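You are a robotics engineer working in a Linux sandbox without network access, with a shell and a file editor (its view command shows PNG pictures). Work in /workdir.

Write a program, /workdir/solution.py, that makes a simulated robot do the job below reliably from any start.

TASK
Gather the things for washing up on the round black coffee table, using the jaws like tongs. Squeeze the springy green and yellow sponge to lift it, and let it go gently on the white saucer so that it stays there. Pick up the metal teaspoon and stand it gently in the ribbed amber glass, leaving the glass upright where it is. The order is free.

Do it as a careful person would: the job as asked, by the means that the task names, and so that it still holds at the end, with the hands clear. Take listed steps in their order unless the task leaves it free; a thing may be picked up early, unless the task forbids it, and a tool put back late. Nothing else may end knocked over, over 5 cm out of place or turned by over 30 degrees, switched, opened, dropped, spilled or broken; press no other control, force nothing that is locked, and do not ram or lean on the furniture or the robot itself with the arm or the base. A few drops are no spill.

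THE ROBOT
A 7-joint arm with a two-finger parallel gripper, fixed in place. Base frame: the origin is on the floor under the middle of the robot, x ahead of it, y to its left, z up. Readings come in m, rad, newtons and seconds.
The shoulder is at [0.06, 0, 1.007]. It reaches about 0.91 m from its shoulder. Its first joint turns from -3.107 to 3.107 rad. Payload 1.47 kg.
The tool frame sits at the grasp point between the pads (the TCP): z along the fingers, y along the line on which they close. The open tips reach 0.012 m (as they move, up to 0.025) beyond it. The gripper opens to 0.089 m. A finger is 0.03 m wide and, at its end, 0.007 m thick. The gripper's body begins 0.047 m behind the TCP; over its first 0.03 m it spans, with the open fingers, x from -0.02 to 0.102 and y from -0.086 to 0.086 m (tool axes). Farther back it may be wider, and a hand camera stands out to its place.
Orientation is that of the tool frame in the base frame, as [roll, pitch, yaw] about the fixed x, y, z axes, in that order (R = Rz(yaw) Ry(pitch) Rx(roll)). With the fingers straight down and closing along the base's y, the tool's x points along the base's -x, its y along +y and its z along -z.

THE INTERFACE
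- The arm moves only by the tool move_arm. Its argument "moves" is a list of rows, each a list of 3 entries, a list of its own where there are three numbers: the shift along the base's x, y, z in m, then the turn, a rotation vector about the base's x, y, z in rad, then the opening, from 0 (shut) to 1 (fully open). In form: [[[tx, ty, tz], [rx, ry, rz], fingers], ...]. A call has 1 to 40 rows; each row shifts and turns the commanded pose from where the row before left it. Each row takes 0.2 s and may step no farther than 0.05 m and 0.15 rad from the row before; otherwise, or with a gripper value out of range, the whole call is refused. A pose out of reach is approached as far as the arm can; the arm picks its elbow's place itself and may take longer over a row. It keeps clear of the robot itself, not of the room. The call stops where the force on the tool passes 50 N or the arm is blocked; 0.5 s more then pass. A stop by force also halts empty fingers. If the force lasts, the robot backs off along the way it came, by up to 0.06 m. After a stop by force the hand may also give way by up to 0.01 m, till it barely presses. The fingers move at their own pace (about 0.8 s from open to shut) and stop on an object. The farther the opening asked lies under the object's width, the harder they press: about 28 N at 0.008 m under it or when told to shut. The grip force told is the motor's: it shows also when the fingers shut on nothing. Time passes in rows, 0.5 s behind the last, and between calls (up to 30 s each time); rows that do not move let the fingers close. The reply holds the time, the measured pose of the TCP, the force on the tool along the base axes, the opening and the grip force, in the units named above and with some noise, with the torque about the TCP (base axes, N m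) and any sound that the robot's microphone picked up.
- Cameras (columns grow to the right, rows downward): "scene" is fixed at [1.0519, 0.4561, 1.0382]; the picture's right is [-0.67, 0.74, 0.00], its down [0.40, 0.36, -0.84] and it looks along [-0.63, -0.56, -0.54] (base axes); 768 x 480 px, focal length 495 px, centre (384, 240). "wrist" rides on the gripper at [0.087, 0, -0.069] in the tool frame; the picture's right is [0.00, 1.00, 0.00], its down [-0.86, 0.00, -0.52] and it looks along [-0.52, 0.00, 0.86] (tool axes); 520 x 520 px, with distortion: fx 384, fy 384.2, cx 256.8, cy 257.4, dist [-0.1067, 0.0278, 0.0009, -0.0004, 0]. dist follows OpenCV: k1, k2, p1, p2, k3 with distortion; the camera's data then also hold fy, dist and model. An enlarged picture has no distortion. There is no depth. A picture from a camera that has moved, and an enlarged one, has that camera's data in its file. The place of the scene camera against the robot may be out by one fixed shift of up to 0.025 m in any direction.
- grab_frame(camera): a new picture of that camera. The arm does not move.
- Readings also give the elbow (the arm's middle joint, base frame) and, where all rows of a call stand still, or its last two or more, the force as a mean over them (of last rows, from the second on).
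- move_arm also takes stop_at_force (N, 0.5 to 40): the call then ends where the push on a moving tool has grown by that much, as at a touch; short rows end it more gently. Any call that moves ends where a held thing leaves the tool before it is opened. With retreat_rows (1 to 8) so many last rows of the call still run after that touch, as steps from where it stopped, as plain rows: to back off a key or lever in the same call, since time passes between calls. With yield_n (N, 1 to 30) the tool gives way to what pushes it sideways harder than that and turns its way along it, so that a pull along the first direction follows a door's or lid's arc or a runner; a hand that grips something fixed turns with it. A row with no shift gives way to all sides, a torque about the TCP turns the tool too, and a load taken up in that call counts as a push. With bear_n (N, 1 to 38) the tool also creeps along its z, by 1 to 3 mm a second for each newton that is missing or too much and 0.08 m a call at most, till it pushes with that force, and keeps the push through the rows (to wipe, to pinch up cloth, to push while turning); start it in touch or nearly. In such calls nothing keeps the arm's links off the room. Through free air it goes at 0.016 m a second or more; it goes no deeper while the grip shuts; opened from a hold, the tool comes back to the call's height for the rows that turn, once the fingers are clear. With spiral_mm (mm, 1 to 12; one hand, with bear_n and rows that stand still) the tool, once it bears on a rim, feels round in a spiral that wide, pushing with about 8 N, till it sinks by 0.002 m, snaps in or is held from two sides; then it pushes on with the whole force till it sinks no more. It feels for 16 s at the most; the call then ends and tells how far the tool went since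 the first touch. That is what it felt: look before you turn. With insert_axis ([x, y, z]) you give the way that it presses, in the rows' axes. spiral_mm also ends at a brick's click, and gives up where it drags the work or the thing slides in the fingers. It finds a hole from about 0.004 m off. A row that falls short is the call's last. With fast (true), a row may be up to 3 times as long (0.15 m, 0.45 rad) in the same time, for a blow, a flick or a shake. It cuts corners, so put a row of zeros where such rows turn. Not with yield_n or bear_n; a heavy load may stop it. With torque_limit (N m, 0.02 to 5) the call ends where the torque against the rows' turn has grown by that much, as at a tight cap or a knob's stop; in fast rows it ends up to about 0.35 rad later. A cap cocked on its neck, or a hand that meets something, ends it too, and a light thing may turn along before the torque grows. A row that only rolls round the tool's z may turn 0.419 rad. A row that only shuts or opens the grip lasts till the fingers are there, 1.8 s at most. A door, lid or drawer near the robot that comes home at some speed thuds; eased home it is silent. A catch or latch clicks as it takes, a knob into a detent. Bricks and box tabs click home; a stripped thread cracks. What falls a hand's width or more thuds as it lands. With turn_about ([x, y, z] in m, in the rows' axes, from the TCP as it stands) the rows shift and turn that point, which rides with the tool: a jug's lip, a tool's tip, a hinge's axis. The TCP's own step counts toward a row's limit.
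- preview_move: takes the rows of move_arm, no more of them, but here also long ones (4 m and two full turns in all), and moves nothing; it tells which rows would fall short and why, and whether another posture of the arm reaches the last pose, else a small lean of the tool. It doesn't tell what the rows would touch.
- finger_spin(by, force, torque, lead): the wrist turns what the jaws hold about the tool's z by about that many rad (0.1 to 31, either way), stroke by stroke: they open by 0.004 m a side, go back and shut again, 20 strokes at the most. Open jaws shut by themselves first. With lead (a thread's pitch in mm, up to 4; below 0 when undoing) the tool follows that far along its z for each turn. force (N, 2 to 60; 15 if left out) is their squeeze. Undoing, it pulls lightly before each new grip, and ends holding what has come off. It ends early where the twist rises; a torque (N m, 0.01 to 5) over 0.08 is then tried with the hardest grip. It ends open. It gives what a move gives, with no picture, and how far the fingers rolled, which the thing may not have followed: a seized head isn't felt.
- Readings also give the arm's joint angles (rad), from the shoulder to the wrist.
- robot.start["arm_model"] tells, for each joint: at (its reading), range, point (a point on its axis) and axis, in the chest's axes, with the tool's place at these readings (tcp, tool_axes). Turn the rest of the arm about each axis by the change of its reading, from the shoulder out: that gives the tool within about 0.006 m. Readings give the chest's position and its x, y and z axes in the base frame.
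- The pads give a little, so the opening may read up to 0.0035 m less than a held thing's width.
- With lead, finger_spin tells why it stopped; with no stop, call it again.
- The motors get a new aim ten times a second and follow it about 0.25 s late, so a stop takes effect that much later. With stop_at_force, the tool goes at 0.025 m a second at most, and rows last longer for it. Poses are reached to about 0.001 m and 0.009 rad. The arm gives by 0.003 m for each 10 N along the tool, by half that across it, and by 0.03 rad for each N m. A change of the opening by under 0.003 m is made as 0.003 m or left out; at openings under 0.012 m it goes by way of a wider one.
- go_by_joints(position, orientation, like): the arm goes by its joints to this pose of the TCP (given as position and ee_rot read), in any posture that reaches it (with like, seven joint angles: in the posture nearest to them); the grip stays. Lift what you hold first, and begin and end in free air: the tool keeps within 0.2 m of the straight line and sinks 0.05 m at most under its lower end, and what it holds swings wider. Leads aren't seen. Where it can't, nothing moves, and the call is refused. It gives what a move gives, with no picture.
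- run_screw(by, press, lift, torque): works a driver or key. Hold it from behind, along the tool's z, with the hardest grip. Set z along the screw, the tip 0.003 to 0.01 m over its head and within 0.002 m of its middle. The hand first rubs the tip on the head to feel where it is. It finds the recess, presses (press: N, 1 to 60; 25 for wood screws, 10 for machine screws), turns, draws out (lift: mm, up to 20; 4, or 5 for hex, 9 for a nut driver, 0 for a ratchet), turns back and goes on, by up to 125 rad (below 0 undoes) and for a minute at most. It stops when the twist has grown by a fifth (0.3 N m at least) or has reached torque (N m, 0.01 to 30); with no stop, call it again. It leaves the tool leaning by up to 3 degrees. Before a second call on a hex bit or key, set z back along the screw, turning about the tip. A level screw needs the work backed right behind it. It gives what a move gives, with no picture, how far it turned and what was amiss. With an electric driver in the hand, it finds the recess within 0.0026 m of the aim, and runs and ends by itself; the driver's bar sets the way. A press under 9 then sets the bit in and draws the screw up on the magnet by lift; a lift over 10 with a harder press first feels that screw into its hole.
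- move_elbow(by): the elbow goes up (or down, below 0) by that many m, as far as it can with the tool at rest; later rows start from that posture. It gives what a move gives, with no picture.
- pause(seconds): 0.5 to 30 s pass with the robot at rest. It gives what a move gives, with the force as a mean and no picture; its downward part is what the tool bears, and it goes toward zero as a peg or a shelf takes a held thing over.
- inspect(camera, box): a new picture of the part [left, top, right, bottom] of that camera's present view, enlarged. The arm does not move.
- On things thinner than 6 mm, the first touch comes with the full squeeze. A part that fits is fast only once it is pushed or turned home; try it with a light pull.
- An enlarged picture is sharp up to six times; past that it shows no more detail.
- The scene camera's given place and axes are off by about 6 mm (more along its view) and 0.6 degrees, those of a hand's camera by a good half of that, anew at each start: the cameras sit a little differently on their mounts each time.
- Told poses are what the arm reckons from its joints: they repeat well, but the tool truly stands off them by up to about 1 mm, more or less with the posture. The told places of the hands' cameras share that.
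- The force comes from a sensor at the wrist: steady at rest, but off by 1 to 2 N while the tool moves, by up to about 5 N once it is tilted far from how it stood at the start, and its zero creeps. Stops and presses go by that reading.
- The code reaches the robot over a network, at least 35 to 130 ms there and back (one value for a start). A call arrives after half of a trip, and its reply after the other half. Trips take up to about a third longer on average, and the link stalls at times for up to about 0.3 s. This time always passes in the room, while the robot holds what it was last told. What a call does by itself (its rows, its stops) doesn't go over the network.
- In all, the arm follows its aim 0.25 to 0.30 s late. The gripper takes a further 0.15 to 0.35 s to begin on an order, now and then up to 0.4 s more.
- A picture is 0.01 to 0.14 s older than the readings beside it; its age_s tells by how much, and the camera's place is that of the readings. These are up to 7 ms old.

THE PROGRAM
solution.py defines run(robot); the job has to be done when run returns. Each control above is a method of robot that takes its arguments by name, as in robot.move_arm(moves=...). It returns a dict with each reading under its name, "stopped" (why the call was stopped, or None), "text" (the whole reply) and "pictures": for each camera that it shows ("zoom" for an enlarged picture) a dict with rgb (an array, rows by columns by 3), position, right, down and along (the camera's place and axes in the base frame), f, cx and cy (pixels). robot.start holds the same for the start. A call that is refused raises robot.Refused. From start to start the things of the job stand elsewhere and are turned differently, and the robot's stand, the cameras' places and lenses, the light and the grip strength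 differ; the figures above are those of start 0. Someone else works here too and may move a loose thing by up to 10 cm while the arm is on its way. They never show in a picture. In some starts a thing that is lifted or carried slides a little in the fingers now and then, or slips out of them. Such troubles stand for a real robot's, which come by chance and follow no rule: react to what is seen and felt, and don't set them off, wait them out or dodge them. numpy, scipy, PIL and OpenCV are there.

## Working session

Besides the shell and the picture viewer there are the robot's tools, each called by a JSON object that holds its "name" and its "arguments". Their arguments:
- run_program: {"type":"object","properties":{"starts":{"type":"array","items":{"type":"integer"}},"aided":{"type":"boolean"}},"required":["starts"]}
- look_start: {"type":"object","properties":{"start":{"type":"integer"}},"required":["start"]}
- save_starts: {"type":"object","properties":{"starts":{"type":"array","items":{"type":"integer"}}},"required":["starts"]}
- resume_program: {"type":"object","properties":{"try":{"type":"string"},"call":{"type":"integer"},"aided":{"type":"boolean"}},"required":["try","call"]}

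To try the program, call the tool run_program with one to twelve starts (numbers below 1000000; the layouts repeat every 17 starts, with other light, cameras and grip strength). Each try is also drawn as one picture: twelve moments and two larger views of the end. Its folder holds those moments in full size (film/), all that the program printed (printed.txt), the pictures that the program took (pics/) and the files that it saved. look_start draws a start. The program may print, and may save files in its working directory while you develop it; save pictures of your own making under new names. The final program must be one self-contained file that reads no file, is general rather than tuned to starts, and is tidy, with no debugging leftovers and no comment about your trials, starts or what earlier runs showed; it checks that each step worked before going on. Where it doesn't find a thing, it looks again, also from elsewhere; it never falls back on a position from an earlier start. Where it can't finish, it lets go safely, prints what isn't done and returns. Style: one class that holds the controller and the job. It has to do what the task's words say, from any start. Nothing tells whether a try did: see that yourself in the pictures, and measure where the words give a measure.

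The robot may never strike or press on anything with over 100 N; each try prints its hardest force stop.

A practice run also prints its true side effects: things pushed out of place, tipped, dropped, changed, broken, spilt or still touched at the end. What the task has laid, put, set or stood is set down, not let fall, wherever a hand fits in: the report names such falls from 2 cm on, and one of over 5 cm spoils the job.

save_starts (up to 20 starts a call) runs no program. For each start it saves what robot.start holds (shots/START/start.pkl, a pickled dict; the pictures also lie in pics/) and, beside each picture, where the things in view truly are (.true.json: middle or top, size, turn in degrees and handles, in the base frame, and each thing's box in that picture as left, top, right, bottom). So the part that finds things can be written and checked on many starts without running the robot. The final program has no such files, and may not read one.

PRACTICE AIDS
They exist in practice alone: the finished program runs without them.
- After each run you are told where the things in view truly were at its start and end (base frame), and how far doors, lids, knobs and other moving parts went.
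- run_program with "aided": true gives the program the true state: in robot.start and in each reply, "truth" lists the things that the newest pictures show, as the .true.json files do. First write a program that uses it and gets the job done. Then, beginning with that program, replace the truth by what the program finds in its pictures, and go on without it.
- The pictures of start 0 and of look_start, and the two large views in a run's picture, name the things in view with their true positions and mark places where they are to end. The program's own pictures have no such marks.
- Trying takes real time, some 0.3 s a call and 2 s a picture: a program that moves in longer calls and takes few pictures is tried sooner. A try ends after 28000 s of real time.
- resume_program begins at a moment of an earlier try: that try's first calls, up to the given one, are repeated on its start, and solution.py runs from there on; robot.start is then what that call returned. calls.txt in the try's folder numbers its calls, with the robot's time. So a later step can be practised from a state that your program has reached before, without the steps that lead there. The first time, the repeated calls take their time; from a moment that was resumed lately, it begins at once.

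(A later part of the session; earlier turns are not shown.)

```bash
cd /workdir; for s in 11 14; do echo == $s; tail -12 runs/008_start$s/log.txt | cut -c1-210; done; grep -h -A1 touch runs/008_start*/log.txt | grep dz | tr -d '\n'; echo; grep -h '^over' runs/008_start*/log.txt | awk '{print $(NF-2),$(NF-1),$NF, $11}' | tr '\n' ';'; echo;  grep -h '^shut' runs/008_start*/log.txt | awk '{print $(NF-2),$(NF-1),$NF, $11}' | tr '\n' ';'
```

```text
== 11
grasp [ 44. -20.   0.]
shut     t 89.9 z 0.4551 F [0.0, 0.28, 0.21] w 0.0059 gf 27.2 stop None | [0.547, 0.12, 0.432] yaw 44.0 tilt 1 z [0.425, 0.439] tool [-3. -0. 26.]
lift     t 91.3 z 0.4796 F [-0.2, 0.5, -0.2] w 0.0059 gf 27.0 stop None | [0.547, 0.121, 0.457] yaw 44.0 tilt 1 z [0.449, 0.464] tool [-3. -1. 25.]
over     t 99.2 z 0.615 F [0.1, 0.6, -0.5] w 0.0059 gf 26.7 stop None | [0.634, 0.137, 0.592] yaw -60.0 tilt 5 z [0.578, 0.605] tool [-3.  0. 26.]
low      t 102.5 z 0.4674 F [0.0, 0.2, -0.4] w 0.0059 gf 27.2 stop None | [0.634, 0.137, 0.444] yaw -60.0 tilt 5 z [0.432, 0.457] tool [-4. -0. 26.]
touch    t 106.7 z 0.4587 F [0.0, 0.5, 0.3] w 0.0059 gf 27.5 stop stopped in row 12: the force on the tool changed b | [0.634, 0.137, 0.436] yaw -60.0 tilt 4 z [0.423, 0.448] tool [-4.  0. 26.]
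   dz 0.0036
open     t 109.0 z 0.4587 F [0.03, 0.54, -0.04] w 0.0159 gf 0.0 stop None | [0.634, 0.138, 0.432] yaw -60.0 tilt 0 z [0.425, 0.439] tool [-3. -0. 30.]
left     t 112.2 z 0.6145 F [0.3, 0.5, -0.2] w 0.0159 gf 0.1 stop None | [0.634, 0.138, 0.432] yaw -60.0 tilt 0 z [0.425, 0.439] tool [ 49.  -0. 176.]
grasp [-60.  45.   0.]
shut     t 130.8 z 0.4536 F [0.09, -0.97, -1.19] w 0.0081 gf 28.2 stop None | [0.634, 0.137, 0.432] yaw -60.0 tilt 0 z [0.425, 0.439] tool [13.  0. 44.]
lift     t 132.1 z 0.4786 F [0.0, -1.1, -1.7] w 0.0081 gf 28.2 stop None | [0.634, 0.137, 0.457] yaw -60.0 tilt 0 z [0.45, 0.464] tool [13. -0. 43.]
== 14
grasp [-132.   -0.    0.]
shut     t 97.1 z 0.4501 F [-0.14, -0.19, 0.43] w 0.008 gf 24.6 stop None | [0.613, 0.204, 0.432] yaw -133.0 tilt 0 z [0.425, 0.439] tool [18.  0. 18.]
lift     t 98.3 z 0.4759 F [-0.2, 0.2, 0.3] w 0.008 gf 25.2 stop None | [0.613, 0.204, 0.457] yaw -132.0 tilt 2 z [0.449, 0.466] tool [18.  0. 19.]
over     t 105.1 z 0.6141 F [-0.1, -0.2, 0.1] w 0.008 gf 24.7 stop None | [0.648, 0.205, 0.596] yaw -45.0 tilt 2 z [0.588, 0.604] tool [18. -0. 18.]
low      t 108.2 z 0.4618 F [-0.1, 0.3, 0.3] w 0.008 gf 25.0 stop None | [0.648, 0.203, 0.444] yaw -45.0 tilt 3 z [0.435, 0.452] tool [18. -0. 18.]
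touch    t 113.5 z 0.4501 F [-0.4, 0.0, 0.9] w 0.008 gf 25.2 stop stopped in row 18: the force on the tool changed b | [0.648, 0.203, 0.432] yaw -45.0 tilt 2 z [0.424, 0.44] tool [18.  0. 18.]
   dz -0.0000
open     t 115.1 z 0.4503 F [-0.27, 0.09, 0.76] w 0.0156 gf 0.1 stop None | [0.648, 0.203, 0.432] yaw -45.0 tilt 5 z [0.424, 0.44] tool [18.  0. 18.]
left     t 118.9 z 0.6151 F [-0.1, -0.1, 0.2] w 0.0156 gf 0.2 stop None | [0.648, 0.203, 0.432] yaw -45.0 tilt 5 z [0.424, 0.44] tool [ 18.   1. 183.]
grasp [-45.  45.   0.]
shut     t 137.8 z 0.4539 F [-0.28, -0.22, 0.72] w 0.008 gf 25.2 stop None | [0.648, 0.203, 0.432] yaw -46.0 tilt 5 z [0.424, 0.44] tool [11.  0. 43.]
lift     t 139.1 z 0.479 F [-0.6, -0.1, 0.0] w 0.008 gf 25.5 stop None | [0.648, 0.203, 0.457] yaw -46.0 tilt 5 z [0.449, 0.466] tool [12.  0. 43.]
   dz 0.0001   dz -0.0003   dz -0.0006   dz -0.0000   dz 0.0036   dz -0.0003   dz -0.0000   dz 0.0014   dz -0.0001   dz -0.0004   dz -0.0004   dz 0.0000   dz 0.0004   dz 0.0007   dz 0.0001   dz -0.0001   dz 0.0008   dz -0.0004   dz -0.0021   dz 0.0007   dz 0.0005   dz -0.0011
[11. 0. 24.] 0.05;[-5. -0. 22.] 0.0065;[12. -1. 43.] 0.0081;[-0. -0. 25.] 0.0491;[-3. 0. 26.] 0.0059;[-1. -0. 22.] 0.0492;[18. -0. 18.] 0.008;[-1. 0. 22.] 0.0496;[-4. -0. 18.] 0.0064;[13. -0. 43.] 0.008;1. -0. 18.] 0.0495;1. -0. 29.] 0.0062;[11. 0. 45.] 0.0082;6. 1. 31.] 0.0486;7. 0. 18.] 0.007;[12. 0. 43.] 0.008;0. 1. 20.] 0.0497;[-3. 1. 18.] 0.0064;[11. 1. 41.] 0.0081;[-0. -0. 19.] 0.0492;5. -0. 40.] 0.0076;[12. 0. 42.] 0.008;
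[12. 0. 21.] 0.0497;[-4. -0. 22.] 0.0065;[12. -0. 43.] 0.0081;[-1. 0. 21.] 0.0497;[-3. -0. 26.] 0.0059;[13. 0. 44.] 0.0081;[-1. -0. 19.] 0.0496;[18. 0. 18.] 0.008;[11. 0. 43.] 0.008;[-1. 0. 18.] 0.0477;[-3. -0. 18.] 0.0064;[12. 0. 43.] 0.008;1. -0. 16.] 0.0499;0. 0. 29.] 0.0062;[12. -1. 45.] 0.0082;7. 0. 29.] 0.0493;7. -0. 18.] 0.007;[12. 0. 43.] 0.008;[-0. 1. 17.] 0.0504;[-5. -1. 19.] 0.0064;[12. 0. 42.] 0.0081;0. -0. 16.] 0.0492;8. -0. 42.] 0.008;[13. -0. 43.] 0.008;
```

```bash
cd /workdir && ls && cat parts/00_head.py parts/10_arm.py parts/20_camera.py
```

```text
__pycache__
build.sh
grid.py
lay.py
parts
pics
runs
sheet.py
shots
show.py
solution.py
start0
sumry.py
t1.py
"""Put the sponge on the saucer and stand the teaspoon in the ribbed amber glass.

Lengths are in metres and angles in radians. A pose is (x, y, z, yaw, pitch, roll): yaw is the
heading of the hand's camera side, and pitch leans the fingers from straight down toward that side.
"""
import itertools

import cv2
import numpy as np
from scipy import ndimage, optimize
from scipy.spatial.transform import Rotation

# The hand.
FULL_OPENING = 0.0887
FINGER_HALF_WIDTH = 0.015
CAMERA_PLACE = np.array([0.087, 0.0, -0.069])
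CAMERA_LEAN = np.radians(31.1)
STRETCHED_ELBOW = 0.45

# The furniture and the things on it.
TABLE_Z, TABLE_RADIUS = 0.425, 0.25
SAUCER_RADIUS, SAUCER_HEIGHT, SAUCER_SEAT = 0.0745, 0.020, 0.011
SPONGE_LENGTH, SPONGE_WIDTH, SPONGE_HEIGHT = 0.090, 0.060, 0.031
GLASS_RADIUS, GLASS_HEIGHT, GLASS_FLOOR, GLASS_WALL = 0.0432, 0.122, 0.012, 0.004
SPOON_LENGTH = 0.140
# The lying spoon: distance from the handle's end, half width and height of its edge.
SPOON_SHAPE = np.array([
    [0, 0.5, 2.0], [1, 2.6, 2.0], [3, 4.2, 2.0], [10, 4.4, 1.8], [20, 4.3, 2.4], [30, 4.1, 4.0],
    [45, 3.6, 7.0], [60, 3.1, 10.5], [75, 2.6, 12.5], [87, 2.4, 12.5], [93, 3.0, 11.0],
    [96, 7.0, 10.0], [101, 11.0, 9.0], [108, 13.8, 8.0], [116, 14.5, 7.5], [124, 13.4, 7.5],
    [131, 10.6, 7.5], [137, 6.2, 7.5], [140, 0.5, 7.5]]) / 1000

# Heights of the grasp point at which the hand, or the hand and its load, clear all the things.
TRAVEL_Z = TABLE_Z + 0.30
HOVER_Z = TABLE_Z + 0.19
SPOON_CARRY_Z = TABLE_Z + 0.275
SPOON_SHIFT_Z = TABLE_Z + 0.06

# Openings of the fingers, and the lean at which they best take the spoon.
SPONGE_SQUEEZE, SPONGE_RELEASE = 0.048, 0.078
SPOON_APPROACH, SPOON_RELEASE = 0.024, 0.016
SPOON_PITCH, SPOON_HOLD = np.radians(45), 0.038


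class Trouble(Exception):
    """A step did not work out; the text says what was seen or felt."""


class WashingUp:
    """The controller of the arm and the job that it does."""

    def __init__(self, robot):
        self.robot = robot
        self.reading = robot.start
        self.opening = robot.start["width"]
        model = robot.start["arm_model"]
        chest = np.array(robot.start["chest axes"])
        self.joint_zero = np.array(model["at"])
        self.joint_range = np.array(model["range"])
        self.joint_points = np.array(model["point"]) @ chest + robot.start["chest position"]
        self.joint_axes = np.array(model["axis"]) @ chest
        self.joint_axes /= np.linalg.norm(self.joint_axes, axis=1, keepdims=True)
        self.tool_zero = (np.array(robot.start["position"]),
                          Rotation.from_euler("xyz", robot.start["ee_rot"]).as_matrix())
        self.shoulder = self.joint_points[0]
        self.mount = np.zeros(6)
        self.table = None
        self.things = {}

    # ---------------------------------------------------------------- kinematics

    @staticmethod
    def axes_of(poses):
        """The tool's axes (columns) at one pose or at many."""
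        poses = np.asarray(poses, float)
        angles = poses.reshape(-1, 6)[:, 3:] * [1, -1, 1] + [0, 0, np.pi]
        return Rotation.from_euler("ZYX", angles).as_matrix().reshape(poses.shape[:-1] + (3, 3))

    @staticmethod
    def wrap(angle):
        return (angle + np.pi) % (2 * np.pi) - np.pi

    @staticmethod
    def heading(yaw):
        return np.stack([np.cos(yaw), np.sin(yaw)], -1)

    @staticmethod
    def at_height(poses, z):
        poses = np.array(poses, float)
        poses[..., 2] = z
        return poses

    def pose(self):
        """The pose that the arm reads now."""
        axes = Rotation.from_euler("xyz", self.reading["ee_rot"]) * Rotation.from_euler("x", -np.pi)
        return np.r_[self.reading["position"], axes.as_euler("ZYX") * [1, -1, 1]]

    def joints(self):
        return np.array(self.reading["joint angles"], float)

    def to_world(self, poses, points):
        """Points of the tool frame in the base frame, for one pose or for many."""
        poses = np.asarray(poses, float)
        return points @ np.swapaxes(self.axes_of(poses), -1, -2) + poses[..., None, :3]

    def forward(self, joints):
        """The tool's place and axes, the Jacobian and the joints' places for many postures."""
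        turn = np.tile(np.eye(3), (len(joints), 1, 1))
        shift = np.zeros((len(joints), 3))
        axes, places = [], []
        for axis, point, angle in zip(self.joint_axes, self.joint_points, (joints - self.joint_zero).T):
            axes.append(turn @ axis)
            places.append(turn @ point + shift)
            turn = turn @ Rotation.from_rotvec(angle[:, None] * axis).as_matrix()
            shift = places[-1] - turn @ point
        axes, places = np.stack(axes, 1), np.stack(places, 1)
        tcp = turn @ self.tool_zero[0] + shift
        jacobian = np.concatenate([np.cross(axes, tcp[:, None] - places), axes], 2).transpose(0, 2, 1)
        return tcp, turn @ self.tool_zero[1], jacobian, places

    def solve(self, poses, joints, rounds):
        """Damped least squares from the given postures: the postures found and their slack.

        The slack is the least room to a joint's end or to the stretched arm, and below 0
        where the pose is not reached.
        """
        wanted = self.axes_of(poses)
        for left in range(rounds, -1, -1):
            tcp, axes, jacobian, places = self.forward(joints)
            twist = Rotation.from_matrix(wanted @ axes.transpose(0, 2, 1)).as_rotvec()
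            error = np.hstack([poses[:, :3] - tcp, twist])
            if left:
                gram = jacobian @ jacobian.transpose(0, 2, 1) + 1e-4 * np.eye(6)
                step = (jacobian.transpose(0, 2, 1) @ np.linalg.solve(gram, error[..., None]))[..., 0]
                joints = joints + step / np.maximum(1, np.abs(step).max(1, keepdims=True) / 0.4)
        room = np.minimum(joints - self.joint_range[:, 0], self.joint_range[:, 1] - joints).min(1)
        bend = joints[:, 3] - STRETCHED_ELBOW
        missed = np.abs(error * [1, 1, 1, 0.2, 0.2, 0.2]).max(1) > 0.002
        crowded = self.arm_clearance(places, tcp) < 0
        return joints, np.where(missed | crowded, -1.0, np.minimum(room, bend))

    def postures(self, poses):
        """For each pose several elbow-up postures: (poses, variants, 7) and their slack."""
        poses = np.asarray(poses, float).reshape(-1, 6)
        bearing = np.arctan2(*(poses[:, :2] - self.shoulder[:2]).T[::-1])
        swivel = np.array([0.0, -0.6, 0.6])
        seeds = np.tile([0, 0.8, 0, 1.9, 0, 0.7, 0.0], (len(poses), len(swivel), 1))
        seeds[..., 0] = bearing[:, None] - swivel
        seeds[..., 2] = swivel
        seeds[..., 4] = -swivel
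        seeds[..., 6] = self.wrap(bearing - poses[:, 3])[:, None]
        many = np.repeat(poses, len(swivel), 0)
        joints, _ = self.solve(many, seeds.reshape(-1, 7), 14)
        joints, slack = self.solve(many, self.wrap(joints), 1)
        return joints.reshape(seeds.shape), slack.reshape(seeds.shape[:2])

    def follow(self, routes, joints):
        """Trace routes (routes, waypoints, 6) from the postures: end postures and least slack."""
        slack = np.full(len(routes), np.inf)
        for start, end in zip(routes.transpose(1, 0, 2), routes.transpose(1, 0, 2)[1:]):
            steps = int(np.abs((end - start) * [15, 15, 15, 4, 4, 4]).max()) + 1
            for share in np.arange(1, steps + 1) / steps:
                joints, now = self.solve(start + share * (end - start), joints, 2)
                slack = np.minimum(slack, now)
        return joints, slack

    # ---------------------------------------------------------------- clearance

    @staticmethod
    def reach_of_tips(opening):
        """How far the finger tips stand beyond the grasp point; they swing out as they shut."""
        return np.sqrt(0.055 ** 2 - (opening / 2 - 0.0089) ** 2) - 0.030

    def hand_parts(self, opening):
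        """The hand as tapered blocks, each two rectangles (x0, x1, y0, y1, z), fingers first."""
        pad, tip, half = opening / 2, self.reach_of_tips(opening), FINGER_HALF_WIDTH
        finger = np.array([
            [[-half, half, pad, pad + 0.007, tip], [-half, half, pad, pad + 0.007, tip - 0.014]],
            [[-half, half, pad, pad + 0.014, tip - 0.014], [-half, half, pad, pad + 0.018, tip - 0.050]],
            [[-half, half, pad, pad + 0.020, tip - 0.050], [-half, half, 0.02, pad + 0.050, tip - 0.070]],
            [[-0.008, 0.008, 0.03, pad + 0.050, tip - 0.070], [-0.008, 0.008, 0.03, pad + 0.035, tip - 0.10]]])
        body = np.array([
            [[-0.021, 0.021, -0.052, 0.052, -0.046], [-0.039, 0.039, -0.053, 0.053, -0.150]],
            [[-0.039, 0.039, -0.055, 0.055, -0.150], [-0.045, 0.045, -0.055, 0.055, -0.190]],
            [[-0.058, -0.030, -0.022, 0.022, -0.080], [-0.058, -0.030, -0.022, 0.022, -0.127]],
            [[0.076, 0.105, -0.014, 0.014, -0.060], [0.075, 0.112, -0.014, 0.014, -0.098]],
            [[0.075, 0.090, -0.006, 0.006, -0.085], [0.030, 0.045, -0.006, 0.006, -0.132]]])
        return np.concatenate([finger, finger * [1, 1, -1, -1, 1], body])

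    def hand_points(self, opening):
        """Points on the hand's surface, in the tool frame."""
        points = []
        for near, far in self.hand_parts(opening):
            for share in np.linspace(0, 1, int(abs(far[4] - near[4]) / 0.009) + 2):
                x0, x1, y0, y1, z = near + share * (far - near)
                xs = np.linspace(x0, x1, int(abs(x1 - x0) / 0.016) + 2)
                ys = np.linspace(y0, y1, int(abs(y1 - y0) / 0.016) + 2)
                points += [(x, y, z) for x in xs for y in ys
                           if share == 0 or x in (x0, x1) or y in (y0, y1)]
        return np.array(points)

    def columns(self, without=()):
        """The things as upright cylinders: rows of x, y, radius and the height of the top."""
        rows = []
        for name, thing in self.things.items():
            if name in without:
                continue
            along = self.heading(thing.get("yaw", 0.0))
            rows += [(*(thing["xy"] + step * along), thing["radius"], thing["top"])
                     for step in thing.get("spread", (0.0,))]
        return np.array(rows).reshape(-1, 4)

    def distance_to_things(self, points, without=()):
        """For each set of points the least distance to a thing, also while rising straight up."""
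        least = np.full(points.shape[:-2], 1.0)
        for x, y, radius, top in self.columns(without):
            aside = np.hypot(points[..., 0] - x, points[..., 1] - y) - radius
            above = points[..., 2] - top
            gap = np.hypot(np.maximum(aside, 0), np.maximum(above, 0)) + np.minimum(np.maximum(aside, above), 0)
            least = np.minimum(least, gap.min(-1))
        return least

    def hand_clearance(self, poses, opening, without=()):
        """The hand's least distance to the things, and that of all but its fingers to the table."""
        points = self.hand_points(opening)
        world = self.to_world(poses, points)
        over_table = world[..., points[:, 2] < -0.04, 2].min(-1) - TABLE_Z - 0.008
        return np.minimum(self.distance_to_things(world, without), over_table)

    def arm_clearance(self, places, tcp):
        """The room that wrist and forearm keep from the things, the table and the robot's own stand."""
        wrist = np.stack([places[:, 6], places[:, 5], (places[:, 5] + places[:, 6]) / 2,
                          0.7 * places[:, 5] + 0.3 * places[:, 3]], 1)
        from_things = np.minimum(self.distance_to_things(wrist), wrist[..., 2].min(1) - TABLE_Z) - 0.07
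        both = np.concatenate([wrist[:, :3], tcp[:, None]], 1)
        from_stand = np.linalg.norm(both[..., :2] - self.shoulder[:2], axis=2).min(1) - 0.20
        return np.minimum(from_things, from_stand)

    # ---------------------------------------------------------------- motion

    def move(self, *waypoints, pace=1.0, opening=None, **options):
        """Go through the waypoints in straight lines; True if a stop ended it early."""
        self.opening = self.opening if opening is None else opening
        route = np.array([self.pose(), *waypoints])
        route[0, 3] = route[1, 3] + self.wrap(route[0, 3] - route[1, 3])
        poses = [route[0]]
        for start, end in zip(route, route[1:]):
            size = max(np.linalg.norm((end - start)[:3]) / 0.045, np.abs((end - start)[3:]).sum() / 0.14)
            steps = int(1.25 * size / pace) + 1
            share = np.arange(1, steps + 1) / steps
            share -= 0.24 * np.sin(2 * np.pi * share) / (2 * np.pi)
            poses += list(start + share[:, None] * (end - start))
        poses = np.array(poses)
        for first in range(1, len(poses), 40):
            part = np.vstack([self.pose(), poses[first:first + 40]])
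            axes = Rotation.from_matrix(self.axes_of(part))
            shifts, turns = np.diff(part[:, :3], axis=0), (axes[1:] * axes[:-1].inv()).as_rotvec()
            shifts /= np.maximum(1, np.linalg.norm(shifts, axis=1, keepdims=True) / 0.0495)
            turns /= np.maximum(1, np.linalg.norm(turns, axis=1, keepdims=True) / 0.1495)
            rows = [[s.tolist(), t.tolist(), self.grip_value()] for s, t in zip(shifts, turns)]
            self.reading = self.robot.move_arm(moves=rows, **options)
            if self.reading["stopped"]:
                return True
        return False

    def grip_value(self):
        return float(np.clip(self.opening / FULL_OPENING, 0, 1))

    def offset_from(self, pose):
        """How far the tool stands from a pose; a radian counts as 0.2 m."""
        now = self.pose()
        turn = Rotation.from_matrix(self.axes_of(now) @ self.axes_of(pose).T).magnitude()
        return max(np.linalg.norm(now[:3] - pose[:3]), 0.2 * turn)

    def go(self, *waypoints, **options):
        """A move through free air, which has to arrive."""
        if self.move(*waypoints, **options):
            raise Trouble(f"the arm was stopped ({self.reading['stopped']})")
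        if self.offset_from(waypoints[-1]) > 0.008:
            raise Trouble("the arm fell short of its aim")

    def set_fingers(self, opening, stages=1):
        """Open or shut the fingers with the hand at rest."""
        widths = np.linspace(min(self.opening, FULL_OPENING), opening, stages + 1)[1:]
        rows = []
        for self.opening in [*widths, opening, opening]:
            rows.append([[0, 0, 0], [0, 0, 0], self.grip_value()])
        self.reading = self.robot.move_arm(moves=rows)

    def rise(self, z):
        """Go straight up to at least this height."""
        now = self.pose()
        if now[2] < z - 0.003:
            self.move(self.at_height(now, z), pace=0.7)

    def travel(self, pose, like=None):
        """Take the empty hand above the things to a pose, in a posture near the one given."""
        if like is None:
            joints, slack = (part[0] for part in self.postures(pose))
            if slack.max() <= 0:
                raise Trouble("a pose is out of reach")
            like = joints[np.argmax(np.minimum(slack, 0.3) - 0.02 * np.abs(joints[:, 2]))]
        self.rise(HOVER_Z)
        now = self.pose()
        now[3] = pose[3] + self.wrap(now[3] - pose[3])
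        turns = 2 * np.pi * np.array([0, -1, 1])
        routes = np.array([[now + [0, 0, 0, turn, 0, 0], pose] for turn in turns])
        ends, slack = self.follow(routes, np.tile(self.joints(), (len(turns), 1)))
        between = routes[:, :1] + np.linspace(0, 1, 12)[:, None] * (routes[:, 1:] - routes[:, :1])
        clear = self.to_world(between, self.hand_points(self.opening))[..., 2].min((1, 2)) > HOVER_Z - 0.05
        direct = (slack > 0.1) & clear & (np.abs(ends - like).max(1) < 0.7)
        if direct.any():
            route = routes[np.argmax(direct)]
            self.move((route[0] + route[1]) / 2, pose) if abs(route[0, 3] - pose[3]) > 3 else self.move(pose)
            if self.offset_from(pose) < 0.008:
                return
        self.rise(TRAVEL_Z)
        high = self.at_height(pose, max(pose[2], TRAVEL_Z))
        like = self.solve(high[None], like[None], 8)[0][0]
        self.reading = self.robot.go_by_joints(
            position=high[:3].tolist(), like=like.tolist(),
            orientation=Rotation.from_matrix(self.axes_of(high)).as_euler("xyz").tolist())
        self.go(pose)

    def feel_down(self, pose, beyond, force):
        """Creep straight down, to a little beyond a pose at most; True if something was touched."""
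        self.reading = self.robot.pause(seconds=0.5)
        way = np.asarray(pose[:3]) - [0, 0, beyond] - self.pose()[:3]
        steps = int(np.clip(np.linalg.norm(way) / 0.0008, 1, 40))
        rows = [[(way / steps).tolist(), [0, 0, 0], self.grip_value()]] * steps
        self.reading = self.robot.move_arm(moves=rows, stop_at_force=force)
        return bool(self.reading["stopped"])

    def nudge(self, shift):
        """A small straight step from where the tool was last sent."""
        self.reading = self.robot.move_arm(moves=[[list(shift), [0, 0, 0], self.grip_value()]])

    # ---------------------------------------------------------------- pictures

    def keep(self, picture, on_hand):
        """Note with a picture where the arm stood when it was taken."""
        return dict(picture, on_hand=on_hand, pose=self.pose(), joints=self.joints(),
                    opening=max(self.reading["width"], 0.0))

    def photograph(self, camera="wrist"):
        return self.keep(self.robot.grab_frame(camera=camera)["pictures"][camera], camera == "wrist")

    def view_pose(self, point, yaw, slant, distance, raised=0.08):
        """The pose whose camera sees a point from that side, a little above the picture's middle."""
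        pose = np.array([0, 0, 0, yaw, CAMERA_LEAN - slant - raised, 0])
        camera = point + distance * np.r_[np.sin(slant) * self.heading(yaw), np.cos(slant)]
        pose[:3] = camera - self.axes_of(pose) @ CAMERA_PLACE
        return pose

    def look_from(self, pose):
        self.travel(pose)
        self.reading = self.robot.pause(seconds=0.5)
        return self.photograph()

    def project(self, picture, points, mount=None):
        """Pixels of points in the base frame; NaN where they lie outside the lens's field."""
        axes = np.array([picture["right"], picture["down"], picture["along"]])
        local = (points - np.asarray(picture["position"])) @ axes.T
        if picture["on_hand"]:
            mount = self.mount if mount is None else mount
            local = (local - mount[:3]) @ Rotation.from_rotvec(mount[3:]).as_matrix()
        depth = np.where(local[..., 2] > 0.005, local[..., 2], np.nan)
        x, y = local[..., 0] / depth, local[..., 1] / depth
        if "dist" in picture:
            k1, k2, p1, p2, k3 = picture["dist"]
            r2 = x * x + y * y
            gain = 1 + r2 * (k1 + r2 * (k2 + r2 * k3))
            x, y = (x * gain + 2 * p1 * x * y + p2 * (r2 + 2 * x * x),
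                    y * gain + p1 * (r2 + 2 * y * y) + 2 * p2 * x * y)
        return np.stack([picture["cx"] + picture["f"] * x,
                         picture["cy"] + picture.get("fy", picture["f"]) * y], -1)

    def bearing(self, xy):
        """The direction in which a place lies from the shoulder."""
        return np.arctan2(xy[1] - self.shoulder[1], xy[0] - self.shoulder[0])
```

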